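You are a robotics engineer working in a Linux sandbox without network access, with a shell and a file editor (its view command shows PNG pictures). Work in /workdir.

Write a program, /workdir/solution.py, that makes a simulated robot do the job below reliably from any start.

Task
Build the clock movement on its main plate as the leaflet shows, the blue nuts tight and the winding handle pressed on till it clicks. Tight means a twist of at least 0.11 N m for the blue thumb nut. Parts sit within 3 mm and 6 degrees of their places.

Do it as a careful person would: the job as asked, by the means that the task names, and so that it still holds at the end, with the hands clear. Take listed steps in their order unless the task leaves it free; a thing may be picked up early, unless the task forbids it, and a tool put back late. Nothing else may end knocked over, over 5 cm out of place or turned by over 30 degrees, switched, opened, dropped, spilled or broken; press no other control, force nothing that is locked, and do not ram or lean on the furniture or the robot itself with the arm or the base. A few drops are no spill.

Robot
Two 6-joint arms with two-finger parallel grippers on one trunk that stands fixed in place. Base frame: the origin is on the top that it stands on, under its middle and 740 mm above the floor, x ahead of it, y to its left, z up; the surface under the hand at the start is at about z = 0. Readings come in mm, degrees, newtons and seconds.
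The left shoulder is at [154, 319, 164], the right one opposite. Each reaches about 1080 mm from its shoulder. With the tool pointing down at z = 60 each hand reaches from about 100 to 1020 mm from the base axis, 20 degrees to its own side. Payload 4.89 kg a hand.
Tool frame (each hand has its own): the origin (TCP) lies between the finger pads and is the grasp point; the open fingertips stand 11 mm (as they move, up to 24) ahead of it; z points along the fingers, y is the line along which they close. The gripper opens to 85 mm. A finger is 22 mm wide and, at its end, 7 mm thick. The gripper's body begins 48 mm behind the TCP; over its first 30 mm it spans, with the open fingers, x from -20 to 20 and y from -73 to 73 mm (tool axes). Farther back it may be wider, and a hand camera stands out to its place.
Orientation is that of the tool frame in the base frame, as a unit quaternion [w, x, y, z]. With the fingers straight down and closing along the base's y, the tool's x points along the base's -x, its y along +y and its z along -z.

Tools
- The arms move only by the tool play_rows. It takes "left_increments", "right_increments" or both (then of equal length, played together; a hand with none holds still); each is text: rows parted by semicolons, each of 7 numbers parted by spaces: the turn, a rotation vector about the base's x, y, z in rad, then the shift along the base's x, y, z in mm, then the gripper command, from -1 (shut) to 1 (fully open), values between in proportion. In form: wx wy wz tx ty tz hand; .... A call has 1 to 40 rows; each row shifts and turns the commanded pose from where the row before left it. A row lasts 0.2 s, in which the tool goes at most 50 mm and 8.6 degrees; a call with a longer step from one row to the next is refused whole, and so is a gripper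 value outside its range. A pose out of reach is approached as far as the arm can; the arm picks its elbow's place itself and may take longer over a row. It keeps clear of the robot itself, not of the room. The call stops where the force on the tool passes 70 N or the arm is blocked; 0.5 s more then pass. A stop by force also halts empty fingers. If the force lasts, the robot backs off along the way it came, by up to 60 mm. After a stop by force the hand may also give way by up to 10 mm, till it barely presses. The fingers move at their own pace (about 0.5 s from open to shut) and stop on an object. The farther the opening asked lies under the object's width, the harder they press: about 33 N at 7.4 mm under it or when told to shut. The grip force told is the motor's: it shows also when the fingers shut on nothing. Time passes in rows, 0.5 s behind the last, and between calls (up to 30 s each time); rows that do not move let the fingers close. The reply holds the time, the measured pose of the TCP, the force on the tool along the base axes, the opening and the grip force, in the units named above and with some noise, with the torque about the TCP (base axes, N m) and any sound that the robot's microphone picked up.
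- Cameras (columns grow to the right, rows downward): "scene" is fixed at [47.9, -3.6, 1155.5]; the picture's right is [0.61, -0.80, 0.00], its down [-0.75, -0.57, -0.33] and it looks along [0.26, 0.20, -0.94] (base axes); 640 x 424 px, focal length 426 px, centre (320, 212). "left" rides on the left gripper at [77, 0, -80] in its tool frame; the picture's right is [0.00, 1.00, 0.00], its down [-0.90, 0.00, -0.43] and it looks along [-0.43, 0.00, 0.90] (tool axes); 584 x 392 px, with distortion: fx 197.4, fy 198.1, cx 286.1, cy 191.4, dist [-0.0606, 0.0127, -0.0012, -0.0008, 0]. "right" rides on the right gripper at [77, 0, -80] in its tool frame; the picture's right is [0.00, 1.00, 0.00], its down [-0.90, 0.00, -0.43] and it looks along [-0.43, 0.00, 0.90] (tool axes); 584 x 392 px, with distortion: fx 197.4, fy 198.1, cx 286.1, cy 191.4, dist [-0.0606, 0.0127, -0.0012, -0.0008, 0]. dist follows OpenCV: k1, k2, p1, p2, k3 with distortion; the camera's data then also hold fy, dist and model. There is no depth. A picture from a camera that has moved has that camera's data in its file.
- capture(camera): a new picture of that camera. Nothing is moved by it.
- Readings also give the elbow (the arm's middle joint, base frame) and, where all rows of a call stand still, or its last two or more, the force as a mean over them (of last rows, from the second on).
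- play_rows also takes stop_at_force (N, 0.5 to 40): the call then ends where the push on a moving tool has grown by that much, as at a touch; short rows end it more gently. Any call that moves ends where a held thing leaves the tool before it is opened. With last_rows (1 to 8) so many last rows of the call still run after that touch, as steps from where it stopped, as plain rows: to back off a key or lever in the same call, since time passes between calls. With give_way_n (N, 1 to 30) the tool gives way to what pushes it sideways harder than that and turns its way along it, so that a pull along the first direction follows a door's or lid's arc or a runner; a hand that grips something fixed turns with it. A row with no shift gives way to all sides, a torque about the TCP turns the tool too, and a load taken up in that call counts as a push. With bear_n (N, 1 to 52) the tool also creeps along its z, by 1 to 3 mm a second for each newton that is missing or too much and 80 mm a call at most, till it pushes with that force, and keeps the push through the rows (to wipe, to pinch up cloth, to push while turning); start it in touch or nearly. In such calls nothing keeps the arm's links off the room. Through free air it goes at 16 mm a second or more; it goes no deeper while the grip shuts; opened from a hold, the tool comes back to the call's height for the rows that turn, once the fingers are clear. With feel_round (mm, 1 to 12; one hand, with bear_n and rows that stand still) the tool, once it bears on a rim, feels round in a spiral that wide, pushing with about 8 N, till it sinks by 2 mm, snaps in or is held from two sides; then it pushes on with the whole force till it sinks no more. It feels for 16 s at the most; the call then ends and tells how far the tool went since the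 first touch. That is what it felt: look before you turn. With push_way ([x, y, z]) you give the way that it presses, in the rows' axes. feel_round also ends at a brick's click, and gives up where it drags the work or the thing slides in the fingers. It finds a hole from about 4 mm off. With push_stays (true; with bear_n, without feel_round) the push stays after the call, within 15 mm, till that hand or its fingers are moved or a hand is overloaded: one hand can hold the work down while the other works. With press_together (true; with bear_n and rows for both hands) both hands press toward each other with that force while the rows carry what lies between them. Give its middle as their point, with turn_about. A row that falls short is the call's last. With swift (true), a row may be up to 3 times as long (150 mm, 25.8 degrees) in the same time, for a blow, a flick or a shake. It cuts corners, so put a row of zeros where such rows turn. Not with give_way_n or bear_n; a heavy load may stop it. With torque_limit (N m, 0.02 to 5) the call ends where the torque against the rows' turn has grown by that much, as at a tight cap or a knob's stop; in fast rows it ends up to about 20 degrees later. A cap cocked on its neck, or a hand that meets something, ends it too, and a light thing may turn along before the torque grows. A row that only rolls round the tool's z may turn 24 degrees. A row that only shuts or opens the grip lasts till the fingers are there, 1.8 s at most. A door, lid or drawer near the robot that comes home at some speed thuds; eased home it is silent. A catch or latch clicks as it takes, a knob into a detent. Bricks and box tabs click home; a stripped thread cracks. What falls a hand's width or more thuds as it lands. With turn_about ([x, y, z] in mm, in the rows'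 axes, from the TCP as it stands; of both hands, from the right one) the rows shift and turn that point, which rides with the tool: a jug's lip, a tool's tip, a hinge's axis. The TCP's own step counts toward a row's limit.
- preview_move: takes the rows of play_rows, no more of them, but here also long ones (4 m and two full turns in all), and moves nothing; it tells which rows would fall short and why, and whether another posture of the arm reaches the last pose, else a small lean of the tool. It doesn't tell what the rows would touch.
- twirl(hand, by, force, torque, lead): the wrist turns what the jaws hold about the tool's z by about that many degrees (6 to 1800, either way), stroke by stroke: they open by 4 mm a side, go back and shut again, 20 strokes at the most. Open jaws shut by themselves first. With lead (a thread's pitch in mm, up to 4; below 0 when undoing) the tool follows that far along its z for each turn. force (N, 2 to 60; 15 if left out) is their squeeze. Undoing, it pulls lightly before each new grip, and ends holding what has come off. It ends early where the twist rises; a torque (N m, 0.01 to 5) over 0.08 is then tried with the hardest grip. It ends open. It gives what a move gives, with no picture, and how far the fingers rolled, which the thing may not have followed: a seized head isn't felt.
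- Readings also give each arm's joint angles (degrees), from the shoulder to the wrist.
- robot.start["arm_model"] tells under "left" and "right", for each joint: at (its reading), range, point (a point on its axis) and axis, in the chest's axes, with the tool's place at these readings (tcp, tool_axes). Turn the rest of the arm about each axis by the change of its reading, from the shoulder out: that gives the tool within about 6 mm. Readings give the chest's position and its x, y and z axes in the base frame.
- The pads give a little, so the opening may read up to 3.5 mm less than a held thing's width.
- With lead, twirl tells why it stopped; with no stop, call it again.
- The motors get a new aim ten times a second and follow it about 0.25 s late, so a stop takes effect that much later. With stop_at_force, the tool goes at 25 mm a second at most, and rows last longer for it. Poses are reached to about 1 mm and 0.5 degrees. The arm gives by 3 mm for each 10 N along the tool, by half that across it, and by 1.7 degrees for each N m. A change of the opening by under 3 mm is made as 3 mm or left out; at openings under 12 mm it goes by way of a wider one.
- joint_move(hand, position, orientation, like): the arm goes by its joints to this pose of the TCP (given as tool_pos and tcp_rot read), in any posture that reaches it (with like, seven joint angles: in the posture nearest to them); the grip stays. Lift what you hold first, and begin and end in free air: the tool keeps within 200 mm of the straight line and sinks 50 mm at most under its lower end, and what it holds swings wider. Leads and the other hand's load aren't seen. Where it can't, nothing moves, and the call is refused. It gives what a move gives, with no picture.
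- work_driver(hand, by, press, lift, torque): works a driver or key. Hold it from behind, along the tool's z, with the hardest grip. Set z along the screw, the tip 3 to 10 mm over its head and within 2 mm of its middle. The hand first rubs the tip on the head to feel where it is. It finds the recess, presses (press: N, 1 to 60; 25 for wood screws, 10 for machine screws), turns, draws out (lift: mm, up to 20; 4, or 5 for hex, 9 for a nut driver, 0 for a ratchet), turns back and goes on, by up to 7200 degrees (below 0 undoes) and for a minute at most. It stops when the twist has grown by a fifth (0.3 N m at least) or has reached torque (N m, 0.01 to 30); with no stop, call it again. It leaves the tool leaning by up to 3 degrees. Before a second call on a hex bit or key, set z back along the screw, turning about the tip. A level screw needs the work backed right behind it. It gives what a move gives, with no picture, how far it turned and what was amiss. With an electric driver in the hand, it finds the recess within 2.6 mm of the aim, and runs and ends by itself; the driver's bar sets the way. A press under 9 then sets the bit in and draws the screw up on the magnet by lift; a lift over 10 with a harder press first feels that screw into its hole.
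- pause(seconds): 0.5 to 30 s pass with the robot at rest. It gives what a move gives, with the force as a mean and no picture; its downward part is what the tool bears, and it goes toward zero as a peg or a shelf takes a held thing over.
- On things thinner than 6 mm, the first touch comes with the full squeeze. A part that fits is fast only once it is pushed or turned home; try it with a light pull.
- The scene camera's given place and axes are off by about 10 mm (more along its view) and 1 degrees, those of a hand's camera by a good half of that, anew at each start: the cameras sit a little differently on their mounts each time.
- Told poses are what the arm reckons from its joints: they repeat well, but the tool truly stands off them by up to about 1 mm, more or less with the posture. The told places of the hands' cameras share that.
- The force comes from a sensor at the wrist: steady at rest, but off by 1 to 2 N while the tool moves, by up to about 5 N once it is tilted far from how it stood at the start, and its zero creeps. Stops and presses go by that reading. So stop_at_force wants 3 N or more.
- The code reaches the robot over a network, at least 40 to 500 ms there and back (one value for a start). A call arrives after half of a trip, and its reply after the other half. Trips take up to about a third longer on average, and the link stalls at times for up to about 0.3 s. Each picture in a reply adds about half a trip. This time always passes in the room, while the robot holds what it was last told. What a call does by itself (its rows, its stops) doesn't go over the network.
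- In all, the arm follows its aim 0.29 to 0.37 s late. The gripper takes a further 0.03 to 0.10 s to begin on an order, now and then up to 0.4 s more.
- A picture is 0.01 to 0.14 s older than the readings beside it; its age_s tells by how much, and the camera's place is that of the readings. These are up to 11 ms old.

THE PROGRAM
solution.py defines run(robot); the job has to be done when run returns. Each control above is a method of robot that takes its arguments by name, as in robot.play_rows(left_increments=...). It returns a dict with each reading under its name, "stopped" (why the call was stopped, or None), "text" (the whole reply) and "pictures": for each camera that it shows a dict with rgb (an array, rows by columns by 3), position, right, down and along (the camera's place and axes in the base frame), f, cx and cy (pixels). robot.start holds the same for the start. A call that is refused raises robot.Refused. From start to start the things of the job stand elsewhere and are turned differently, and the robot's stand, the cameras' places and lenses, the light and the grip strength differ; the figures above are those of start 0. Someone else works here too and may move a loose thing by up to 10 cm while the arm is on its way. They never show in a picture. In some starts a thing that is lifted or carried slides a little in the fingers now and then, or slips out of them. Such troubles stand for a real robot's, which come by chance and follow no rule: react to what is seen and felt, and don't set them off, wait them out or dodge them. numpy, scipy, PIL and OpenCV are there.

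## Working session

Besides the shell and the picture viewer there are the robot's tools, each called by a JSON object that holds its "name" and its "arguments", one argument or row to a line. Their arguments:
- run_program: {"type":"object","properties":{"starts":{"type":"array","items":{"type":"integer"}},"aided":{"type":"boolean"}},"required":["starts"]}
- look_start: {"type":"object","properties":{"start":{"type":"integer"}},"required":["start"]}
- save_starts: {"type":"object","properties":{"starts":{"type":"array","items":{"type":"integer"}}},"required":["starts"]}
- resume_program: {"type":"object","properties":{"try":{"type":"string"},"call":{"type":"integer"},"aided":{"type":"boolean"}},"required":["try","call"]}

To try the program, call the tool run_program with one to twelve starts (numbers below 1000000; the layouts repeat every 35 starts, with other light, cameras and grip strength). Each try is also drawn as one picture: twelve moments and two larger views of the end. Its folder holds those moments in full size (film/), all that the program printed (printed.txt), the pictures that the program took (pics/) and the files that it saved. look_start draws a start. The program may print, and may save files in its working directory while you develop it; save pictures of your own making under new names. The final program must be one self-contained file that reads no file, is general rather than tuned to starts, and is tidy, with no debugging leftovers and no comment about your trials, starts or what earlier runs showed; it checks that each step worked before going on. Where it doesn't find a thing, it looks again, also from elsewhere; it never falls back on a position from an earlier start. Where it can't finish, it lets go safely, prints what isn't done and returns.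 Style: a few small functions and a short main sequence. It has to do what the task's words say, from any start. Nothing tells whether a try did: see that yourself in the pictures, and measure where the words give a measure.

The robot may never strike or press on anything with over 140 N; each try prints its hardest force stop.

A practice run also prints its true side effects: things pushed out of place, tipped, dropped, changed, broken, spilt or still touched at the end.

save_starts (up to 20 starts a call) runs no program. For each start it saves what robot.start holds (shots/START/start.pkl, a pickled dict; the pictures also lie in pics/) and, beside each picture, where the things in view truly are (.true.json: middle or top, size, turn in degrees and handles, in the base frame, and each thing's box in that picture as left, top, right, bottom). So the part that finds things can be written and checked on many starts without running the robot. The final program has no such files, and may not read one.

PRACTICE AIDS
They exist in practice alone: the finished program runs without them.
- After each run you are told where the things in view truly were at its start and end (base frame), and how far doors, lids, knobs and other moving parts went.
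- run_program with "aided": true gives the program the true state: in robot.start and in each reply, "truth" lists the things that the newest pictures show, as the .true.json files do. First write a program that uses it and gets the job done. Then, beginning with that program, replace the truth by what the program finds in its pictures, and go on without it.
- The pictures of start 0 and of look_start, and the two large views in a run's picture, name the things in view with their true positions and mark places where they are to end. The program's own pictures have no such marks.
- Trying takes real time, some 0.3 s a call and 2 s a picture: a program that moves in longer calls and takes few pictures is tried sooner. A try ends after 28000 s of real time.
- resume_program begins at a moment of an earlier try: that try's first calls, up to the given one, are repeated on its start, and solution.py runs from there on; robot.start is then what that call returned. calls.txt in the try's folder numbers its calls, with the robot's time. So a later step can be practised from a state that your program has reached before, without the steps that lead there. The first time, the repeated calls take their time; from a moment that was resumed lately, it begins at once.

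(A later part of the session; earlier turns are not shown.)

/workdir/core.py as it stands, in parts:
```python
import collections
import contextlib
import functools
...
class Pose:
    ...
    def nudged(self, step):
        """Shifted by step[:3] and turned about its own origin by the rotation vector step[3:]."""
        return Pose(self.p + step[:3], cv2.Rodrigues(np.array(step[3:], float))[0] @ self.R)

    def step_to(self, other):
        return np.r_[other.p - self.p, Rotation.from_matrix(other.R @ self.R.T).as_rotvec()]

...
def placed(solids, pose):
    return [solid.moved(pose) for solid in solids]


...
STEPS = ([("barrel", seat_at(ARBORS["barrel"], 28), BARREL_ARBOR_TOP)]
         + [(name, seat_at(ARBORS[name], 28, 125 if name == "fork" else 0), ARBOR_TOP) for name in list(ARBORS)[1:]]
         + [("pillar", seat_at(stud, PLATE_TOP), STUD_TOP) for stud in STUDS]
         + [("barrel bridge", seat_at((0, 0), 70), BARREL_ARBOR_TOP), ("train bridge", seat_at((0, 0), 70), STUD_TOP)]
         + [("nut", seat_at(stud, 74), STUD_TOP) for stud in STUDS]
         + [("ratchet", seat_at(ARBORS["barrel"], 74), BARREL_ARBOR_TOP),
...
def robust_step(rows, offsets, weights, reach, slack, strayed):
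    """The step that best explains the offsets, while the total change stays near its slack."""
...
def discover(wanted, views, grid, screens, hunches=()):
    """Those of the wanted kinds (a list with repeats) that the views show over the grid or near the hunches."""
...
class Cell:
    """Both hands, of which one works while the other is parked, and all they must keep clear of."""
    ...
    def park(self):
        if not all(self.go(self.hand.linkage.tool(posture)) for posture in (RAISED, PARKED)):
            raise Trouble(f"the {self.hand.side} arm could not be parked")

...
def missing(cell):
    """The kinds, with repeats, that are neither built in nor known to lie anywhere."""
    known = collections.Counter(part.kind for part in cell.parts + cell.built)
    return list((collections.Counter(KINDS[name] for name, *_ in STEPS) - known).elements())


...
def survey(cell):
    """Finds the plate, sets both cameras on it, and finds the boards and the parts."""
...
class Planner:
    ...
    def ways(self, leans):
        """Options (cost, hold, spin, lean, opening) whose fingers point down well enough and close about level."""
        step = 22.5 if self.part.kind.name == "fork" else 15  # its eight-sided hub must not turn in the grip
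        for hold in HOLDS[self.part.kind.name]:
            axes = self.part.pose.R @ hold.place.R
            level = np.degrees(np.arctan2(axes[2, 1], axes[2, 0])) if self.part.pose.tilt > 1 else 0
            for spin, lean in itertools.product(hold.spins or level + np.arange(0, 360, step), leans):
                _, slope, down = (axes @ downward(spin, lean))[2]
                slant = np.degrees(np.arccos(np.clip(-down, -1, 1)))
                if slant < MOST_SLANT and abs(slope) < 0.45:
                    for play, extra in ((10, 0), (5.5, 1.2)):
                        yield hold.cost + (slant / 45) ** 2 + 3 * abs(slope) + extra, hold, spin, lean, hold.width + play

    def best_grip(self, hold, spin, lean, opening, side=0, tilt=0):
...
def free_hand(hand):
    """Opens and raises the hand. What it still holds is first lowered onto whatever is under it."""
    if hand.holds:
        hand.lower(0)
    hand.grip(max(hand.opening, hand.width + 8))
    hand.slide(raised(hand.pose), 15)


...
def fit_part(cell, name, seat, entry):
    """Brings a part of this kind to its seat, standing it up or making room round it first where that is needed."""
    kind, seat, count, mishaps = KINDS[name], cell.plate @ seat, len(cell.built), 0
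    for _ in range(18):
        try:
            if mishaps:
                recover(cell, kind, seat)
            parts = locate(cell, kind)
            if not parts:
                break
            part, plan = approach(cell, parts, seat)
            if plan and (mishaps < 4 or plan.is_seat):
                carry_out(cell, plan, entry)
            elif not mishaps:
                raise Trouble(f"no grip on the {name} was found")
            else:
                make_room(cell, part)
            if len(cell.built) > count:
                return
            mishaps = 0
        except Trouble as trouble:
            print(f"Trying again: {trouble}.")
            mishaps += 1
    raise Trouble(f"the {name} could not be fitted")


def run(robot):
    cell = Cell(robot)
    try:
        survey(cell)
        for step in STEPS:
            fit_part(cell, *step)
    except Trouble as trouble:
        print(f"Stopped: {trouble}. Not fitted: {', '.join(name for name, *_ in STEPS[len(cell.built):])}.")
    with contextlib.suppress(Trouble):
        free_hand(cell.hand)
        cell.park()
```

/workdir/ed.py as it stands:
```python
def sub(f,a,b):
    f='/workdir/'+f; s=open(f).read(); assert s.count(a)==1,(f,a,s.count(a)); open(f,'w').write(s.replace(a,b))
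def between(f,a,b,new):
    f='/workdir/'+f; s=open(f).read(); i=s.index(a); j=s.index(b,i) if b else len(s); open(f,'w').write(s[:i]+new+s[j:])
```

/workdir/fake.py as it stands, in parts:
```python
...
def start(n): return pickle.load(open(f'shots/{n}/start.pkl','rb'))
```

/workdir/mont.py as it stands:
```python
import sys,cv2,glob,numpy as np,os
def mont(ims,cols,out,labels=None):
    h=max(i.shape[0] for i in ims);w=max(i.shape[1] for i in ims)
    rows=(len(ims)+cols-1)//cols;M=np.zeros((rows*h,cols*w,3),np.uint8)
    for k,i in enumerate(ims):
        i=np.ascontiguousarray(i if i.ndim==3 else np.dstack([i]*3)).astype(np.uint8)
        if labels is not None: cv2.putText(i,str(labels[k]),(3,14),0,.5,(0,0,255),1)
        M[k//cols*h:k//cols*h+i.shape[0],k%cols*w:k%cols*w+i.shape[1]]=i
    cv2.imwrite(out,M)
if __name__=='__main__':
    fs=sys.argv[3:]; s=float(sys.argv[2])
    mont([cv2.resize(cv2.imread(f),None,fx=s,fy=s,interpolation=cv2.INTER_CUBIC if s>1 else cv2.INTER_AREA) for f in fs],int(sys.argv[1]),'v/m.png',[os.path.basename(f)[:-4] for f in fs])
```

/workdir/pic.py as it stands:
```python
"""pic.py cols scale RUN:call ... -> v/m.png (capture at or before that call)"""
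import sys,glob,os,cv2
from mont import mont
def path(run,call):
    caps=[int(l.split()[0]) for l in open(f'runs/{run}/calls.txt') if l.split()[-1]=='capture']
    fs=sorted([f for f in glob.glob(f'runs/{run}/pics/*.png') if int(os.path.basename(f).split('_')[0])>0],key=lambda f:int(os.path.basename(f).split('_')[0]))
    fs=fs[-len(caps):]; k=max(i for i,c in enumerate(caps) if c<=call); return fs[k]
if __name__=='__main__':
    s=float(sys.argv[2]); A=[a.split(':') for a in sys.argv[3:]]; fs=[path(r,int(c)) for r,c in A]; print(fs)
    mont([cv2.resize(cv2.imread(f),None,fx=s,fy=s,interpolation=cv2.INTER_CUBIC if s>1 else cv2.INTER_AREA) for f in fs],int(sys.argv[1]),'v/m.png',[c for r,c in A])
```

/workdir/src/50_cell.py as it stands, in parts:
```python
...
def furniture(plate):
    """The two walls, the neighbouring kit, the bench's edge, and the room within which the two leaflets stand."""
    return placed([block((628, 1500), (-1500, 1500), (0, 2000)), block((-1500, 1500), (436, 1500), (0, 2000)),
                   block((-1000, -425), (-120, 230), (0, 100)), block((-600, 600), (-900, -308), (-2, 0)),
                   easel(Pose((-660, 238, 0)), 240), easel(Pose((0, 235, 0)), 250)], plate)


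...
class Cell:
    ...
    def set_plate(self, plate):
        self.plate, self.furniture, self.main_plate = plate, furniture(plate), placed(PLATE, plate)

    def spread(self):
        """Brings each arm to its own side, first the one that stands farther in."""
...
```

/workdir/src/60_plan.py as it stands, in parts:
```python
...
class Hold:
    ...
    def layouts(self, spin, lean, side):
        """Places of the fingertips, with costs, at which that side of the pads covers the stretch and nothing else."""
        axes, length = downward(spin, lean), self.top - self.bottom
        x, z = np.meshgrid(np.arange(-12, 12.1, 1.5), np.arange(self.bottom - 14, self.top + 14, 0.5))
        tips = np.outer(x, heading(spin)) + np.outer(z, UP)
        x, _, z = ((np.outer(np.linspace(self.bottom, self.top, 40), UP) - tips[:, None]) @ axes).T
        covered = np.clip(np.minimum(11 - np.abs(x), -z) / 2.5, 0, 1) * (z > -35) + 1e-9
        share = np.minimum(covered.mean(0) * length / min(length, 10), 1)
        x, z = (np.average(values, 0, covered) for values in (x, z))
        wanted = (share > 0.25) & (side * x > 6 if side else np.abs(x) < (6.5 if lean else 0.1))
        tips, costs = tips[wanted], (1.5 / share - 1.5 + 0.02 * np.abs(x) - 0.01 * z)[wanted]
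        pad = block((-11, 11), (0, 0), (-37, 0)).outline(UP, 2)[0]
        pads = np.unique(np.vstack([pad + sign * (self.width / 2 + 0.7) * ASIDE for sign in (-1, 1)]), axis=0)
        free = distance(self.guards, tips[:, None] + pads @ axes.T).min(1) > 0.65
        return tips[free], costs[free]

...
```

View /workdir/v/m.png

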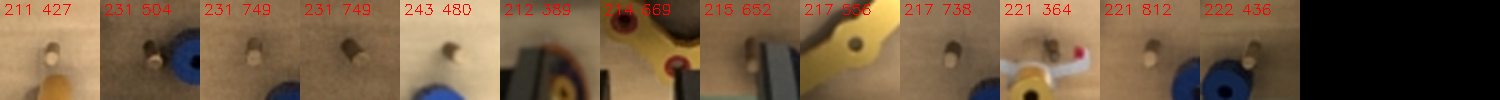

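```bash
cd /workdir && cat rp.py pl.py; export OMP_NUM_THREADS=1 OPENBLAS_NUM_THREADS=1; time python3 rp.py > v/rp0.txt 2>&1; tail -70 v/rp0.txt | cut -c1-170
```

```text
"""offline: every rest pose of every kind through the planner"""
from pl import *
np.set_printoptions(precision=1,suppress=True)
def com(kind):
    g=np.random.default_rng(0).uniform(kind.skin.min(0),kind.skin.max(0),(60000,3)); return g[distance(kind.shape,g)<0].mean(0)
COM={k:com(K) for k,K in KINDS.items()}
def settle(kind,pose):
    P=kind.skin-COM[kind.name]; u=pose.R[2].copy(); h=lambda u:-(P@u.T).min(0)
    for step in (.03,.01):
        for _ in range(300):
            F=frame(u,np.array([.3,.5,.81])); C=unit(u+step*np.array([heading(a) for a in range(0,360,15)])@F.T); H=h(C)
            if H.min()>h(u)-step*.3: break
            u=C[H.argmin()]
    R=swing(pose.R@u,UP)@pose.R
    if angle(R[:,2],UP)<3: R=frame(UP,R[:,0])
    m=pose(kind.middle); p=Pose(m-R@kind.middle,R); return p+UP*(pose(kind.skin)[:,2].min()-p(kind.skin)[:,2].min())
def rests(kind):
    out=[]
    for u in sphere(60):
        p=settle(kind,Pose(R=swing(u,UP)))
        if all(abs(p.tilt-q.tilt)>7 or (not kind.is_round and angle(np.abs(p.R[2]),np.abs(q.R[2]))>25) for q in out): out.append(p)
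    return sorted(out,key=lambda p:p.tilt)
def one(a):
    name,n,xy,yaw=a; cell=mk(n); kind=KINDS[name]; seat=cell.plate@[s for k,s,e in STEPS if k==name][0]; res=[]
    cell.parts=[p for p in cell.parts if p.kind is not kind and np.linalg.norm(p.middle[:2]-xy)>70]; keep=cell.parts
    for rest in rests(kind):
        if rest.tilt<1: continue
        R=turn(UP,yaw)@rest.R; p=Pose(np.r_[xy,0]-R@kind.middle,R); p=p+UP*(8*(cell.floor.inside(np.r_[xy,0])>0)-p(kind.skin)[:,2].min()); part=Part(kind,p); cell.parts=keep+[part]; out='t%d'%p.tilt
        for k in range(5):
            plan=best_plan(cell,part,seat)
            if not plan: out+=' NOPLAN'; break
            if plan.is_seat: break
            part.pose=settle(kind,plan.goal)
            if name=='pillar' and part.pose.tilt>170: part.pose=part.pose@Pose((0,0,44),DOWN)
            out+=' >%d(%d w%d c%d)'%(part.pose.tilt,plan.goal.tilt,plan.grip.width,plan.cost)
        else: out+=' LOOP'
        res.append(out)
    return name+': '+' | '.join(res)
if __name__=='__main__':
    names=sys.argv[1:] or [k for k in KINDS if k not in HOLES]
    for r in pool(one,[(k,*w) for k in names for w in ((30,(110,130),40),(3,(330,200),200))]): print(r,flush=True)
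"""offline planner test"""
from sv import *
from fake import Fake
import fake,time,sys
def mk(n):
    plate,floor,P=pickle.load(open(f'v/cell{n}.pkl','rb')); cell=Cell(Fake(fake.start(n))); cell.set_plate(plate); cell.floor=floor; cell.furniture[-1]=easel(floor.leaflet,215)
    cell.parts=[Part(KINDS[k],p) for k,p in P]; cell.use(cell.hands[0]); return cell
def one(n):
    cell=mk(n); out=[]; t=time.time(); worst=(0,'')
    for name,seat,entry in STEPS:
        seat=cell.plate@seat
        for k in range(5):
            parts=sorted([p for p in cell.parts if p.kind.name==name],key=lambda p:(not p.is_upright,np.linalg.norm(p.middle-cell.hand.pose.p)))
            if not parts: break
            plan=next(filter(None,(best_plan(cell,p,seat) for p in parts)),None)
            if not plan: out.append(f'NOPLAN {name} t{parts[0].pose.tilt:.0f} {parts[0].middle.round()}'); cell.parts.remove(parts[0]); break
            cell.use(plan.hand); part=plan.part; plan=reachable_plan(cell,part,seat)
            if not plan: out.append(f'UNREACH {name}'); continue
            tool=part.pose@plan.grip.tool
            cell.go(tool); cell.go(plan.goal@plan.grip.tool)
            if not plan.is_seat: out.append('%s%s t%d>%d w%d s%d/%d c%.0f'%(name[:4]+'@%d,%d'%tuple(part.middle[:2]),plan.hand.side[0].upper(),part.pose.tilt,plan.goal.tilt,plan.grip.width,180-tool.tilt,180-(plan.goal@plan.grip.tool).tilt,plan.cost))
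            part.pose=plan.goal if plan.goal.tilt<170 else plan.goal@Pose((0,0,44),DOWN)
            if plan.is_seat:
                worst=max(worst,(round(float(plan.cost),1),name)); cell.parts.remove(part); cell.built.append(part); break
    return f'{n} {time.time()-t:.0f}s {worst} '+' | '.join(out)
if __name__=='__main__':
    for r in pool(one,[int(a) for a in sys.argv[1:]] or range(35)): print(r,flush=True)
barrel: t103 >103(75 w11 c14) >0(0 w11 c6) | t128 >103(76 w50 c17) >0(0 w11 c6) | t179 >103(76 w50 c19) >0(0 w11 c6)
barrel: t103 >0(0 w11 c7) | t128 >103(75 w50 c16) >0(0 w11 c6) | t179 >103(75 w50 c19) >0(0 w11 c6)
centre: t46 >0(0 w11 c3) | t90 >46(76 w11 c13) >0(0 w11 c3) | t135 >46(75 w11 c15) >0(0 w11 c3) | t179 >46(76 w11 c19) >0(0 w11 c3)
centre: t46 >0(0 w11 c3) | t90 >0(0 w11 c5) | t135 >46(75 w11 c16) >0(0 w11 c3) | t179 >46(75 w11 c18) >0(0 w11 c2)
third: t55 >0(0 w11 c4) | t136 >55(75 w11 c15) >0(0 w11 c3) | t179 >55(76 w11 c19) >0(0 w11 c3)
third: t55 >0(0 w11 c3) | t136 >55(76 w11 c17) >0(0 w11 c3) | t179 >55(75 w11 c18) >0(0 w11 c3)
fourth: t65 >0(0 w11 c5) | t136 >65(75 w11 c15) >0(0 w11 c4) | t179 >65(76 w11 c19) >0(0 w11 c4)
fourth: t65 >0(0 w11 c4) | t136 >65(76 w11 c17) >0(0 w11 c4) | t179 >65(75 w11 c18) >0(0 w11 c4)
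escape: t77 >0(0 w25 c8) | t179 >77(76 w11 c19) >0(0 w11 c5)
escape: t77 >0(0 w11 c6) | t179 >77(75 w11 c19) >0(0 w11 c6)
fork: t61 >0(0 w11 c6) | t67 >0(0 w11 c6) | t76 >0(0 w11 c8) | t76 >0(0 w11 c9) | t124 >76(75 w8 c15) >0(0 w11 c5) | t151 >76(76 w8 c18) >0(0 w11 c5) | t179 >76(76 w8 c20
fork: t61 >0(0 w11 c4) | t67 >0(0 w11 c6) | t76 >76(75 w8 c14) >0(0 w11 c5) | t76 >0(0 w11 c5) | t124 >76(76 w8 c15) >0(0 w11 c6) | t151 >61(75 w8 c16) >0(0 w11 c5) | t17
balance: t66 >0(0 w40 c6) | t179 >66(76 w8 c19) >0(0 w40 c4)
balance: t66 >0(0 w40 c4) | t179 >65(75 w8 c18) >0(0 w40 c4)
pillar: t89 >0(180 w11 c7) | t179 >0(180 w11 c2)
pillar: t89 >0(180 w11 c8) | t179 >0(180 w11 c2)
nut: t56 >0(0 w17 c4) | t90 >0(0 w17 c13) | t179 >89(112 w17 c21) >0(0 w17 c8)
nut: t56 >0(0 w17 c4) | t90 >0(0 w17 c10) | t179 >89(112 w17 c20) >0(0 w17 c7)
ratchet: t135 >0(71 w28 c17) | t179 >135(135 w28 c23) >0(72 w28 c15)
ratchet: t135 >0(72 w28 c16) | t179 >135(135 w28 c23) >0(72 w28 c17)
handle: t58 >0(0 w3 c6) | t100 >100(98 w10 c16) >0(0 w39 c11) | t179 >100(98 w10 c22) >0(0 w39 c11)
handle: t58 >0(0 w3 c5) | t100 >100(98 w10 c17) >0(0 w39 c12) | t179 >100(98 w10 c20) >0(0 w39 c12)
real	3m37.383s
user	7m9.382s
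sys	0m1.600s
```

```bash
cd /workdir && cat > e1.py <<'P'
from ed import *
sub('src/60_plan.py','(1.5 / share - 1.5 + 0.02','(0.55 / share ** 2 - 0.55 + 0.02')
sub('src/50_cell.py','''        self.plate, self.furniture, self.main_plate = plate, furniture(plate), placed(PLATE, plate)
''','''        self.plate, self.furniture, self.main_plate = plate, furniture(plate), placed(PLATE, plate)
        self.last_seen = plate.p
''')
P
python3 e1.py; awk 'length>120 {print FILENAME":"FNR": "$0}' src/*.py; python3 -m pyflakes --version; python3 -m flake8 --version; python3 -m pycodestyle --version
```

```text
src/35_vision.py:185:         pose = pose.nudged(basis @ robust_step(rows @ basis, offsets, weights, reach, slack, start.step_to(pose) @ basis))
src/37_search.py:136:         return self.is_upright and self.kind.name != "fork" and self.support > (0.62 if self.kind.name == "barrel" else 0.53)
src/37_search.py:139:         """Whether it clearly stands on the movement. Only edges count there, as the polished parts mirror each other."""
src/40_arm.py:47:         if min(180 - abs(roll), radius - 168, 177 - abs(azimuth), 77 - abs(lean - 90), 500 * (0.994 - abs(bend))) < spare:
src/55_survey.py:54:     found = discover(missing(cell), views, grid, cell.main_plate[1:3] + built + cell.body + cell.furniture[-1:], hunches)
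src/60_plan.py:137:                         yield hold.cost + (slant / 45) ** 2 + 3 * abs(slope) + extra, hold, spin, lean, hold.width + play
python3.13: No module named pyflakes
python3.13: No module named flake8
python3.13: No module named pycodestyle
```

```bash
cd /workdir && cat > e1.py <<'P'
from ed import *
sub('src/35_vision.py','''        pose = pose.nudged(basis @ robust_step(rows @ basis, offsets, weights, reach, slack, start.step_to(pose) @ basis))
''','''        strayed = start.step_to(pose) @ basis
        pose = pose.nudged(basis @ robust_step(rows @ basis, offsets, weights, reach, slack, strayed))
''')
sub('src/37_search.py','''        return self.is_upright and self.kind.name != "fork" and self.support > (0.62 if self.kind.name == "barrel" else 0.53)
''','''        """Whether it stands so clearly that no better fit need be sought."""
        return self.is_upright and self.support > {"fork": 1, "barrel": 0.62}.get(self.kind.name, 0.53)
''')
sub('src/37_search.py','Whether it clearly stands on the movement. Only edges count there, as the polished parts mirror each other.','Whether it clearly stands on the movement. Only edges count there, as polished parts mirror each other.')
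sub('src/40_arm.py','''        if min(180 - abs(roll), radius - 168, 177 - abs(azimuth), 77 - abs(lean - 90), 500 * (0.994 - abs(bend))) < spare:
''','''        margins = 180 - abs(roll), radius - 168, 177 - abs(azimuth), 77 - abs(lean - 90), 500 * (0.994 - abs(bend))
        if min(margins) < spare:
''')
sub('src/55_survey.py','''    found = discover(missing(cell), views, grid, cell.main_plate[1:3] + built + cell.body + cell.furniture[-1:], hunches)
''','''    screens = cell.main_plate[1:3] + built + cell.body + cell.furniture[-1:]
    found = discover(missing(cell), views, grid, screens, hunches)
''')
sub('src/60_plan.py','''                    for play, extra in ((10, 0), (5.5, 1.2)):
                        yield hold.cost + (slant / 45) ** 2 + 3 * abs(slope) + extra, hold, spin, lean, hold.width + play
''','''                    cost = hold.cost + (slant / 45) ** 2 + 3 * abs(slope)
                    yield cost, hold, spin, lean, hold.width + 10
                    yield cost + 1.2, hold, spin, lean, hold.width + 5.5
''')
sub('src/70_build.py','''        except Trouble as trouble:
            print(f"Trying again''','''        except (Trouble, cell.hand.robot.Refused) as trouble:
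            print(f"Trying again''')
open('/workdir/src/90_main.py','w').write('''def run(robot):
    cell = Cell(robot)
    try:
        survey(cell)
        for step in STEPS:
            fit_part(cell, *step)
        print("The movement is built.")
    except Exception as error:
        print(f"Stopped: {error}. Not fitted: {', '.join(name for name, *_ in STEPS[len(cell.built):])}.")
    with contextlib.suppress(Trouble):
        free_hand(cell.hand)
        cell.park()
''')
sub('src/10_base.py','import collections\n','''"""Builds the clock movement on its main plate, in the leaflet's order.

The hand cameras are set on the plate, and the parts are found by laying models of them on the pictures' colours and
edges. For each step a hand looks closely at the part, stands it up first if it lies, puts it on its pin and looks
whether it sits. After a slip or a missed grip the part is looked for again.
"""
import collections
''')
P
python3 e1.py; ./build.sh; awk 'length>120 {print FILENAME":"FNR": "$0}' core.py; cp solution.py stub.py; cp core.py solution.py; export OMP_NUM_THREADS=1 OPENBLAS_NUM_THREADS=1; python3 pl.py 15 16 20 22 | cut -c1-300
```

```text
15 21s (3.1, 'fork') pill@254,102R t86>0 w11 s46/39 c5 | nut@516,-136R t90>90 w17 s9/9 c15 | nut@418,-264R t90>0 w17 s50/39 c12 | hand@386,-72R t82>0 w39 s33/50 c9
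16 65s (5.5, 'nut') cent@188,152R t37>0 w11 s2/39 c4 | thir@150,-27L t54>0 w11 s4/50 c8 | pill@143,119L t89>180 w11 s50/39 c8 | nut@284,127L t0>0 w17 s10/9 c5 | nut@102,-53L t0>0 w17 s20/19 c3 | hand@337,118R t117>98 w10 s7/11 c17 | hand@68,141R t98>0 w39 s48/50 c9
20 20s (5.3, 'handle') pill@389,72L t78>0 w11 s38/39 c4 | pill@503,94L t88>90 w11 s1/0 c15 | pill@371,204L t90>0 w11 s59/30 c6 | hand@115,-97L t101>98 w10 s8/11 c16 | hand@107,-227L t98>0 w39 s58/39 c9
22 34s (6.9, 'nut') barr@93,-5L t0>0 w11 s20/19 c3 | cent@12,292R t0>0 w11 s20/19 c3 | thir@243,143R t66>0 w11 s26/39 c4 | hand@383,106L t102>98 w10 s2/1 c17 | hand@380,254L t98>0 w39 s48/50 c9
```

{"name": "run_program", "arguments": {
  "starts": [225,226,230,232,234,236,237]
}}

```text
start 225: the program ran to its end; ended at 2042 s after 891 calls; force stops 0; side effects: none; picture: runs/034_start225/film.png
truly, at the start (base frame, mm): mainspring barrel middle [47.0, 190.0, 21.0], turned -68.0 degrees; centre wheel middle [165.0, -60.0, 21.0], turned -36.0 degrees; third wheel middle [180.0, 81.0, 21.0], turned 39.0 degrees; fourth wheel middle [326.0, 198.0, 29.0], turned 93.0 degrees; escape wheel middle [331.0, 311.0, 21.0], turned -176.0 degrees; pallet fork middle [522.0, 305.0, 21.0], turned -69.0 degrees; balance wheel middle [347.0, 92.0, 21.0], turned -107.0 degrees; ratchet wheel middle [401.0, 283.0, 14.0], turned -33.0 degrees; barrel bridge middle [398.0, -291.0, 20.0], turned -100.0 degrees; train bridge middle [231.0, -284.0, 20.0], turned -100.0 degrees; brass pillar middle [254.0, 103.0, 13.0], turned -163.0 degrees; brass pillar middle [464.0, 42.0, 30.0], turned 99.0 degrees; brass pillar middle [384.0, -28.0, 22.0], turned 76.0 degrees; blue thumb nut middle [473.0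, -82.0, 15.0], turned 111.0 degrees; blue thumb nut middle [286.0, 323.0, 7.0], turned 125.0 degrees; blue thumb nut middle [517.0, -136.0, 9.0], turned -93.0 degrees
truly, at the end (base frame, mm): mainspring barrel middle [284.0, 28.0, 49.0], turned -99.0 degrees; centre wheel middle [304.0, 0.0, 49.0], turned -7.0 degrees; third wheel middle [286.0, -26.0, 49.0], turned -11.0 degrees; fourth wheel middle [310.0, -40.0, 49.0], turned 145.0 degrees; escape wheel middle [314.0, -64.0, 49.0], turned -163.0 degrees; pallet fork middle [291.0, -80.0, 49.0], turned 36.0 degrees; balance wheel middle [272.0, -93.0, 49.0], turned -152.0 degrees; ratchet wheel middle [284.0, 28.0, 80.0], turned -66.0 degrees; barrel bridge middle [296.0, 29.0, 72.0], turned -90.0 degrees; train bridge middle [280.0, -68.0, 72.0], turned -90.0 degrees; brass pillar middle [302.0, -117.0, 48.0], turned 129.0 degrees; brass pillar middle [247.0, -20.0, 48.0], turned 69.0 degrees; brass pillar middle [342.0, 6.0, 48.0], turned 69.0 degrees; brass pillar middle [251.0, 56.0, 48.0], turned 157.0 degrees; blue thumb nut middle [342.0, 6.0, 81.0], turned -140.0 degrees; blue thumb nut middle [247.0, -20.0, 81.0], turned 35.0 degrees
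The movement is built.

start 226: the program ran to its end; ended at 2646 s after 1237 calls; force stops 0; side effects: none; picture: runs/034_start226/film.png
truly, at the start (base frame, mm): mainspring barrel middle [210.0, 256.0, 29.0], turned -180.0 degrees; centre wheel middle [189.0, 151.0, 22.0], turned 101.0 degrees; third wheel middle [151.0, -28.0, 16.0], turned -94.0 degrees; fourth wheel middle [481.0, 350.0, 21.0], turned -176.0 degrees; escape wheel middle [391.0, 361.0, 21.0], turned -43.0 degrees; pallet fork middle [485.0, 278.0, 21.0], turned 104.0 degrees; balance wheel middle [418.0, 286.0, 29.0], turned -149.0 degrees; ratchet wheel middle [242.0, 362.0, 6.0], turned -97.0 degrees; barrel bridge middle [325.0, -190.0, 20.0], turned -80.0 degrees; train bridge middle [166.0, -242.0, 20.0], turned -79.0 degrees; brass pillar middle [224.0, -89.0, 28.0], turned -128.0 degrees; brass pillar middle [434.0, 118.0, 30.0], turned 139.0 degrees; brass pillar middle [144.0, 118.0, 6.0], turned 90.0 degrees; brass pillar middle [416.0, -8.0, 30.0], turned 81.0 degrees; blue thumb nut middle [24.0, 201.0, 7.0], turned 23.0 degrees; blue thumb nut middle [103.0, -55.0, 7.0], turned -49.0 degrees
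truly, at the end (base frame, mm): mainspring barrel middle [234.0, 78.0, 49.0], turned 173.0 degrees; centre wheel middle [254.0, 50.0, 49.0], turned 129.0 degrees; third wheel middle [236.0, 24.0, 49.0], turned -87.0 degrees; fourth wheel middle [260.0, 10.0, 49.0], turned 114.0 degrees; escape wheel middle [264.0, -14.0, 49.0], turned -171.0 degrees; pallet fork middle [241.0, -30.0, 49.0], turned 35.0 degrees; balance wheel middle [223.0, -44.0, 49.0], turned -153.0 degrees; ratchet wheel middle [234.0, 78.0, 80.0], turned -129.0 degrees; barrel bridge middle [247.0, 79.0, 72.0], turned -90.0 degrees; train bridge middle [230.0, -19.0, 72.0], turned -90.0 degrees; brass pillar middle [201.0, 106.0, 48.0], turned -55.0 degrees; brass pillar middle [292.0, 56.0, 48.0], turned 115.0 degrees; brass pillar middle [252.0, -67.0, 48.0], turned -131.0 degrees; brass pillar middle [197.0, 30.0, 48.0], turned 96.0 degrees; blue thumb nut middle [252.0, -67.0, 81.0], turned -85.0 degrees; blue thumb nut middle [197.0, 30.0, 81.0], turned 60.0 degrees
Trying again: the nut is not where it was thought to be.
Trying again: the nut is no longer where it was.
The movement is built.

start 230: the program ran to its end; ended at 8288 s after 1464 calls; force stops 1, the hardest at 70 N; side effects: none; picture: runs/034_start230/film.png
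truly, at the start (base frame, mm): mainspring barrel middle [96.0, 132.0, 21.0], turned 124.0 degrees; centre wheel middle [286.0, 234.0, 29.0], turned -160.0 degrees; third wheel middle [466.0, 281.0, 29.0], turned -3.0 degrees; fourth wheel middle [311.0, 308.0, 21.0], turned 47.0 degrees; escape wheel middle [477.0, 181.0, 29.0], turned -25.0 degrees; pallet fork middle [303.0, 84.0, 21.0], turned 45.0 degrees; balance wheel middle [374.0, 308.0, 21.0], turned -73.0 degrees; ratchet wheel middle [170.0, 97.0, 6.0], turned 53.0 degrees; barrel bridge middle [454.0, -260.0, 20.0], turned -88.0 degrees; train bridge middle [289.0, -287.0, 20.0], turned -88.0 degrees; brass pillar middle [412.0, 94.0, 22.0], turned 91.0 degrees; brass pillar middle [503.0, 94.0, 6.0], turned 178.0 degrees; brass pillar middle [343.0, -134.0, 28.0], turned 141.0 degrees; brass pillar middle [389.0, 72.0, 10.0], turned 115.0 degrees; blue thumb nut middle [376.0, -98.0, 7.0], turned 2.0 degrees; blue thumb nut middle [422.0, -75.0, 15.0], turned 91.0 degrees
truly, at the end (base frame, mm): mainspring barrel middle [284.0, 28.0, 49.0], turned 95.0 degrees; centre wheel middle [304.0, 0.0, 49.0], turned -128.0 degrees; third wheel middle [286.0, -26.0, 49.0], turned -50.0 degrees; fourth wheel middle [310.0, -40.0, 49.0], turned 100.0 degrees; escape wheel middle [315.0, -64.0, 49.0], turned 6.0 degrees; pallet fork middle [291.0, -80.0, 49.0], turned 35.0 degrees; balance wheel middle [273.0, -93.0, 49.0], turned -112.0 degrees; ratchet wheel middle [170.0, 97.0, 6.0], turned 53.0 degrees; barrel bridge middle [296.0, 28.0, 72.0], turned -90.0 degrees; train bridge middle [280.0, -68.0, 72.0], turned -90.0 degrees; brass pillar middle [302.0, -117.0, 48.0], turned -3.0 degrees; brass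 pillar middle [251.0, 56.0, 48.0], turned -83.0 degrees; brass pillar middle [247.0, -20.0, 48.0], turned 97.0 degrees; blue thumb nut middle [342.0, 6.0, 81.0], turned -145.0 degrees; blue thumb nut middle [422.0, -75.0, 15.0], turned 91.0 degrees; blue thumb nut middle [466.0, -47.0, 15.0], turned -113.0 degrees
Trying again: the way was cut short: stopped in row 12 (right hand): the held thing left the tool; the commanded pose is now the measured one.
Trying again: the way was cut short: stopped in row 11 (left hand): the held thing left the tool; the commanded pose is now the measured one.
Trying again: the way was cut short: stopped in row 5 (left hand): the held thing left the tool; the commanded pose is now the measured one.
Trying again: the nut did not come tight.
Trying again: the nut did not come tight.
Trying again: the nut did not come tight.
Trying again: the nut did not come tight.
Trying again: the nut did not come tight.
Trying again: the nut did not come tight.
Trying again: the nut did not come tight.
Trying again: the nut did not come tight.
Trying again: the nut did not come tight.
Trying again: the nut did not come tight.
Trying again: the nut did not come tight.
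Trying again: the nut did not come tight.
Trying again: the nut did not come tight.
Trying again: the nut did not come tight.
Trying again: the nut did not come tight.
Trying again: the nut did not come tight.
Trying again: the nut did not come tight.
Stopped: the nut could not be fitted. Not fitted: nut, nut, nut, ratchet, handle.

start 232: the program ran to its end; ended at 974 s after 1313 calls; force stops 0; side effects: none; picture: runs/034_start232/film.png
truly, at the start (base frame, mm): mainspring barrel middle [95.0, -6.0, 21.0], turned -81.0 degrees; third wheel middle [244.0, 143.0, 19.0], turned -124.0 degrees; fourth wheel middle [-5.0, 124.0, 21.0], turned -9.0 degrees; escape wheel middle [312.0, 190.0, 29.0], turned 134.0 degrees; pallet fork middle [107.0, 115.0, 21.0], turned 83.0 degrees; balance wheel middle [208.0, 285.0, 29.0], turned 46.0 degrees; ratchet wheel middle [441.0, 225.0, 14.0], turned -72.0 degrees; barrel bridge middle [366.0, -198.0, 20.0], turned -76.0 degrees; train bridge middle [211.0, -260.0, 20.0], turned -76.0 degrees; brass pillar middle [424.0, 72.0, 30.0], turned -179.0 degrees; brass pillar middle [105.0, -87.0, 22.0], turned -42.0 degrees; brass pillar middle [338.0, -48.0, 22.0], turned 28.0 degrees; brass pillar middle [216.0, -90.0, 28.0], turned -173.0 degrees; blue thumb nut middle [293.0, 144.0, 7.0], turned 82.0 degrees; blue thumb nut middle [459.0, 49.0, 7.0], turned 19.0 degrees; blue thumb nut middle [483.0, 333.0, 7.0], turned -178.0 degrees
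truly, at the end (base frame, mm): mainspring barrel middle [234.0, 78.0, 49.0], turned -64.0 degrees; centre wheel middle [-6.0, 298.0, 18.0], turned -58.0 degrees; third wheel middle [244.0, 143.0, 19.0], turned -124.0 degrees; fourth wheel middle [-5.0, 124.0, 21.0], turned -9.0 degrees; escape wheel middle [312.0, 190.0, 29.0], turned 134.0 degrees; pallet fork middle [107.0, 115.0, 21.0], turned 83.0 degrees; balance wheel middle [208.0, 285.0, 29.0], turned 46.0 degrees; ratchet wheel middle [441.0, 225.0, 14.0], turned -72.0 degrees; barrel bridge middle [366.0, -198.0, 20.0], turned -76.0 degrees; train bridge middle [211.0, -260.0, 20.0], turned -76.0 degrees; brass pillar middle [424.0, 72.0, 30.0], turned -179.0 degrees; brass pillar middle [338.0, -48.0, 22.0], turned 28.0 degrees; blue thumb nut middle [293.0, 144.0, 7.0], turned 82.0 degrees; blue thumb nut middle [459.0, 49.0, 7.0], turned 19.0 degrees; blue thumb nut middle [483.0, 333.0, 7.0], turned -178.0 degrees; blue thumb nut middle [408.0, -85.0, 15.0], turned 162.0 degrees
Trying again: the centre is not where it was thought to be.
Trying again: the centre is not where it was thought to be.
Trying again: the grip on the centre missed.
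Trying again: the centre is not where it was thought to be.
Trying again: the centre is not where it was thought to be.
Trying again: the centre is not where it was thought to be.
Trying again: the centre is not where it was thought to be.
Trying again: the centre is not where it was thought to be.
Trying again: the centre is not where it was thought to be.
Trying again: the centre is not where it was thought to be.
Trying again: the centre is not where it was thought to be.
Trying again: the centre is not where it was thought to be.
Trying again: the centre is not where it was thought to be.
Trying again: the centre is not where it was thought to be.
Trying again: the centre is not where it was thought to be.
Trying again: the centre is not where it was thought to be.
Stopped: the centre could not be fitted. Not fitted: centre, third, fourth, escape, fork, balance, pillar, pillar, pillar, pillar, barrel bridge, train bridge, nut, nut, nut, nut, ratchet, handle.

start 234: the program ran to its end; ended at 2059 s after 908 calls; force stops 0; side effects: none; picture: runs/034_start234/film.png
truly, at the start (base frame, mm): mainspring barrel middle [257.0, 285.0, 29.0], turned 109.0 degrees; centre wheel middle [327.0, 143.0, 29.0], turned -19.0 degrees; third wheel middle [202.0, -16.0, 16.0], turned 91.0 degrees; fourth wheel middle [333.0, 306.0, 21.0], turned -173.0 degrees; escape wheel middle [527.0, 234.0, 21.0], turned -91.0 degrees; pallet fork middle [468.0, 266.0, 29.0], turned 42.0 degrees; balance wheel middle [156.0, 113.0, 21.0], turned -92.0 degrees; ratchet wheel middle [337.0, 230.0, 14.0], turned -12.0 degrees; barrel bridge middle [399.0, -296.0, 20.0], turned -93.0 degrees; train bridge middle [232.0, -308.0, 20.0], turned -93.0 degrees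; brass pillar middle [189.0, -89.0, 22.0], turned -16.0 degrees; brass pillar middle [481.0, -85.0, 30.0], turned -45.0 degrees; brass pillar middle [126.0, -60.0, 22.0], turned 147.0 degrees; brass pillar middle [363.0, -173.0, 22.0], turned 166.0 degrees; blue thumb nut middle [72.0, 213.0, 7.0], turned -128.0 degrees; blue thumb nut middle [385.0, -101.0, 9.0], turned -95.0 degrees
truly, at the end (base frame, mm): mainspring barrel middle [284.0, 28.0, 49.0], turned 94.0 degrees; centre wheel middle [304.0, 0.0, 49.0], turned 24.0 degrees; third wheel middle [286.0, -26.0, 49.0], turned 88.0 degrees; fourth wheel middle [310.0, -40.0, 49.0], turned -113.0 degrees; escape wheel middle [315.0, -64.0, 49.0], turned -62.0 degrees; pallet fork middle [291.0, -80.0, 49.0], turned 35.0 degrees; balance wheel middle [273.0, -94.0, 49.0], turned -139.0 degrees; ratchet wheel middle [284.0, 28.0, 80.0], turned -26.0 degrees; barrel bridge middle [297.0, 29.0, 72.0], turned -90.0 degrees; train bridge middle [280.0, -69.0, 72.0], turned -90.0 degrees; brass pillar middle [251.0, 56.0, 48.0], turned 27.0 degrees; brass pillar middle [342.0, 6.0, 48.0], turned 79.0 degrees; blue thumb nut middle [342.0, 6.0, 81.0], turned -171.0 degrees; blue thumb nut middle [302.0, -117.0, 81.0], turned -137.0 degrees; blue thumb nut middle [247.0, -20.0, 81.0], turned 107.0 degrees; blue thumb nut middle [251.0, 56.0, 81.0], turned -104.0 degrees
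Trying again: the way was cut short: stopped in row 18 (right hand): the held thing left the tool; the commanded pose is now the measured one.
The movement is built.

start 236: the program ran to its end; ended at 2420 s after 986 calls; force stops 0; side effects: none; picture: runs/034_start236/film.png
truly, at the start (base frame, mm): mainspring barrel middle [156.0, 255.0, 21.0], turned -109.0 degrees; centre wheel middle [164.0, 45.0, 21.0], turned 180.0 degrees; third wheel middle [369.0, 315.0, 16.0], turned 153.0 degrees; fourth wheel middle [463.0, 143.0, 29.0], turned 174.0 degrees; escape wheel middle [421.0, 213.0, 29.0], turned 119.0 degrees; pallet fork middle [533.0, 279.0, 21.0], turned -68.0 degrees; balance wheel middle [402.0, 158.0, 29.0], turned -90.0 degrees; ratchet wheel middle [450.0, 301.0, 11.0], turned -34.0 degrees; barrel bridge middle [437.0, -248.0, 20.0], turned -90.0 degrees; train bridge middle [271.0, -270.0, 20.0], turned -90.0 degrees; brass pillar middle [378.0, 29.0, 22.0], turned -4.0 degrees; brass pillar middle [390.0, -130.0, 22.0], turned -107.0 degrees; brass pillar middle [461.0, 62.0, 30.0], turned -113.0 degrees; brass pillar middle [161.0, -49.0, 22.0], turned 21.0 degrees; blue thumb nut middle [496.0, 28.0, 15.0], turned -173.0 degrees; blue thumb nut middle [481.0, -32.0, 15.0], turned -162.0 degrees
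truly, at the end (base frame, mm): mainspring barrel middle [284.0, 28.0, 49.0], turned -127.0 degrees; centre wheel middle [304.0, 0.0, 49.0], turned -153.0 degrees; third wheel middle [286.0, -26.0, 49.0], turned -12.0 degrees; fourth wheel middle [310.0, -40.0, 49.0], turned -111.0 degrees; escape wheel middle [314.0, -64.0, 49.0], turned 147.0 degrees; pallet fork middle [292.0, -80.0, 49.0], turned 35.0 degrees; balance wheel middle [273.0, -93.0, 49.0], turned -120.0 degrees; ratchet wheel middle [284.0, 28.0, 79.0], turned -156.0 degrees; barrel bridge middle [296.0, 29.0, 72.0], turned -90.0 degrees; train bridge middle [280.0, -69.0, 72.0], turned -90.0 degrees; brass pillar middle [342.0, 6.0, 48.0], turned 41.0 degrees; brass pillar middle [302.0, -117.0, 48.0], turned -168.0 degrees; brass pillar middle [247.0, -20.0, 48.0], turned -158.0 degrees; brass pillar middle [251.0, 56.0, 48.0], turned 52.0 degrees; blue thumb nut middle [302.0, -117.0, 81.0], turned -145.0 degrees; blue thumb nut middle [247.0, -20.0, 81.0], turned -91.0 degrees
Trying again: the barrel is not where it was thought to be.
Trying again: the way was cut short: stopped in row 17 (right hand): the held thing left the tool; the commanded pose is now the measured one.
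Trying again: the handle would not go on its pin.
The movement is built.

start 237: the program ran to its end; ended at 2180 s after 935 calls; force stops 0; side effects: none; picture: runs/034_start237/film.png
truly, at the start (base frame, mm): mainspring barrel middle [109.0, 253.0, 21.0], turned -5.0 degrees; centre wheel middle [129.0, 57.0, 21.0], turned -18.0 degrees; third wheel middle [385.0, 272.0, 29.0], turned 129.0 degrees; fourth wheel middle [258.0, 258.0, 29.0], turned 148.0 degrees; escape wheel middle [272.0, 202.0, 21.0], turned -125.0 degrees; pallet fork middle [276.0, 313.0, 29.0], turned 85.0 degrees; balance wheel middle [483.0, 248.0, 29.0], turned -40.0 degrees; ratchet wheel middle [280.0, 376.0, 14.0], turned -67.0 degrees; barrel bridge middle [418.0, -180.0, 20.0], turned -99.0 degrees; train bridge middle [250.0, -177.0, 20.0], turned -99.0 degrees; brass pillar middle [359.0, 206.0, 11.0], turned -150.0 degrees; brass pillar middle [478.0, 170.0, 30.0], turned 7.0 degrees; brass pillar middle [535.0, -169.0, 22.0], turned 88.0 degrees; blue thumb nut middle [508.0, -44.0, 9.0], turned 149.0 degrees; blue thumb nut middle [534.0, 422.0, 7.0], turned -112.0 degrees; blue thumb nut middle [438.0, 122.0, 15.0], turned 5.0 degrees
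truly, at the end (base frame, mm): mainspring barrel middle [284.0, 128.0, 49.0], turned -24.0 degrees; centre wheel middle [304.0, 100.0, 49.0], turned 19.0 degrees; third wheel middle [286.0, 74.0, 49.0], turned 82.0 degrees; fourth wheel middle [310.0, 60.0, 49.0], turned -152.0 degrees; escape wheel middle [315.0, 36.0, 49.0], turned -110.0 degrees; pallet fork middle [292.0, 20.0, 49.0], turned 36.0 degrees; balance wheel middle [273.0, 6.0, 49.0], turned -69.0 degrees; ratchet wheel middle [284.0, 128.0, 80.0], turned -65.0 degrees; barrel bridge middle [296.0, 128.0, 72.0], turned -90.0 degrees; train bridge middle [280.0, 31.0, 72.0], turned -90.0 degrees; brass pillar middle [251.0, 156.0, 48.0], turned -129.0 degrees; brass pillar middle [342.0, 106.0, 48.0], turned 8.0 degrees; brass pillar middle [247.0, 80.0, 48.0], turned 71.0 degrees; blue thumb nut middle [302.0, -17.0, 81.0], turned 75.0 degrees; blue thumb nut middle [247.0, 80.0, 81.0], turned 168.0 degrees; blue thumb nut middle [342.0, 106.0, 81.0], turned 42.0 degrees
Trying again: the fork has turned in the fingers.
The movement is built.
```

```bash
cd /workdir; ls runs/034_start230; awk '$NF=="twirl"' runs/034_start230/calls.txt | head -20; wc -l runs/034_start230/calls.txt; ls runs/034_start230/pics | wc -l
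```

```text
calls.txt
film
film.png
pics
printed.txt
solution.py
774 1414.5 s twirl
775 1473.8 s twirl
776 1499.8 s twirl
851 1635.5 s twirl
852 1686.3 s twirl
853 1744.8 s twirl
854 1802.9 s twirl
855 1860.9 s twirl
856 1919.2 s twirl
889 2023.8 s twirl
890 2083.1 s twirl
891 2141.1 s twirl
892 2200.3 s twirl
893 2258.9 s twirl
894 2317.6 s twirl
927 2421.9 s twirl
928 2481.2 s twirl
929 2539.8 s twirl
930 2597.8 s twirl
931 2657.1 s twirl
1464 runs/034_start230/calls.txt
546
```

View /workdir/runs/034_start230/film.png

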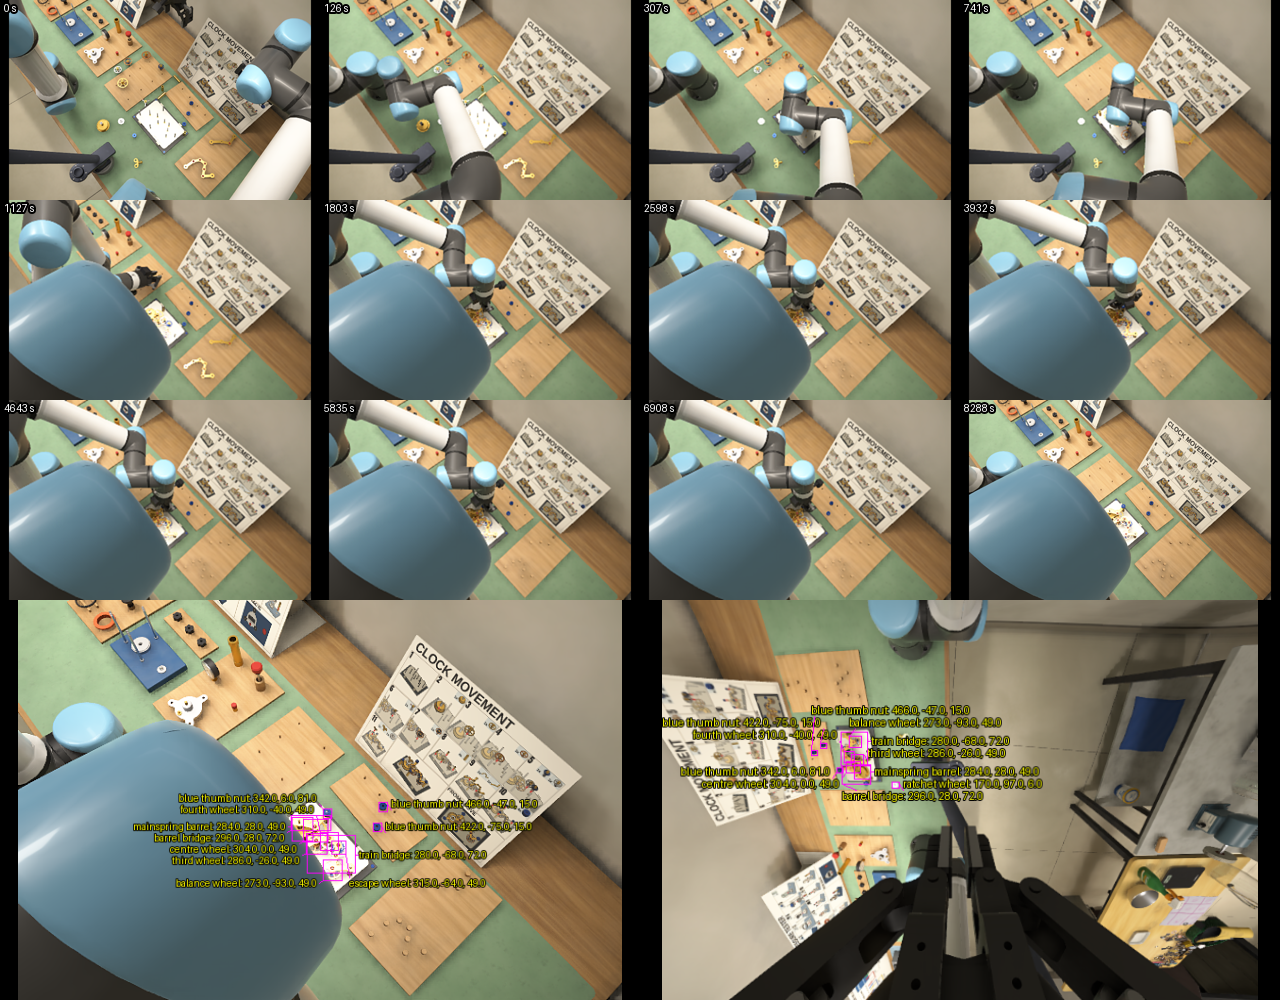

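```bash
cd /workdir && sed -n '766,782p;838,895p' runs/034_start230/calls.txt | awk '{printf "%s:%s:%s  ",$1,$2,substr($4,1,4)} END{print ""}'; cat runs/034_start230/printed.txt | tail -3 | cut -c1-200; python3 pic.py 3 1.0 034_start230:772 034_start230:782 034_start230:850 034_start230:862 034_start230:866 034_start230:888
```

```text
766:1343.9:capt  767:1345.6:play  768:1347.0:play  769:1348.5:play  770:1349.9:play  771:1351.3:play  772:1354.0:play  773:1355.5:play  774:1414.5:twir  775:1473.8:twir  776:1499.8:twir  777:1501.0:play  778:1502.2:play  779:1504.0:play  780:1504.2:capt  781:1505.3:prev  782:1507.9:play  838:1599.2:play  839:1600.6:play  840:1602.2:play  841:1602.5:prev  842:1605.3:play  843:1605.5:capt  844:1607.2:play  845:1608.6:play  846:1610.0:play  847:1611.4:play  848:1612.9:play  849:1615.5:play  850:1617.0:play  851:1635.5:twir  852:1686.3:twir  853:1744.8:twir  854:1802.9:twir  855:1860.9:twir  856:1919.2:twir  857:1920.4:play  858:1922.4:play  859:1922.6:prev  860:1926.0:play  861:1926.2:capt  862:1926.5:prev  863:1930.7:play  864:1930.9:capt  865:1931.2:prev  866:1935.4:play  867:1935.6:capt  868:1937.5:prev  869:1944.3:play  870:1944.5:capt  871:1944.8:prev  872:1949.1:play  873:1949.3:capt  874:1949.6:prev  875:1953.8:play  876:1954.0:capt  877:1955.2:prev  878:1955.4:prev  879:1955.6:prev  880:1959.8:play  881:1960.0:capt  882:1962.2:play  883:1963.6:play  884:1965.0:play  885:1966.4:play  886:1967.8:play  887:1971.6:play  888:1973.0:play  889:2023.8:twir  890:2083.1:twir  891:2141.1:twir  892:2200.3:twir  893:2258.9:twir  894:2317.6:twir  895:2319.0:play  
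Trying again: the nut did not come tight.
Trying again: the nut did not come tight.
Stopped: the nut could not be fitted. Not fitted: nut, nut, nut, ratchet, handle.
['runs/034_start230/pics/821_left.png', 'runs/034_start230/pics/837_left.png', 'runs/034_start230/pics/901_left.png', 'runs/034_start230/pics/922_left.png', 'runs/034_start230/pics/925_left.png', 'runs/034_start230/pics/942_left.png']
```

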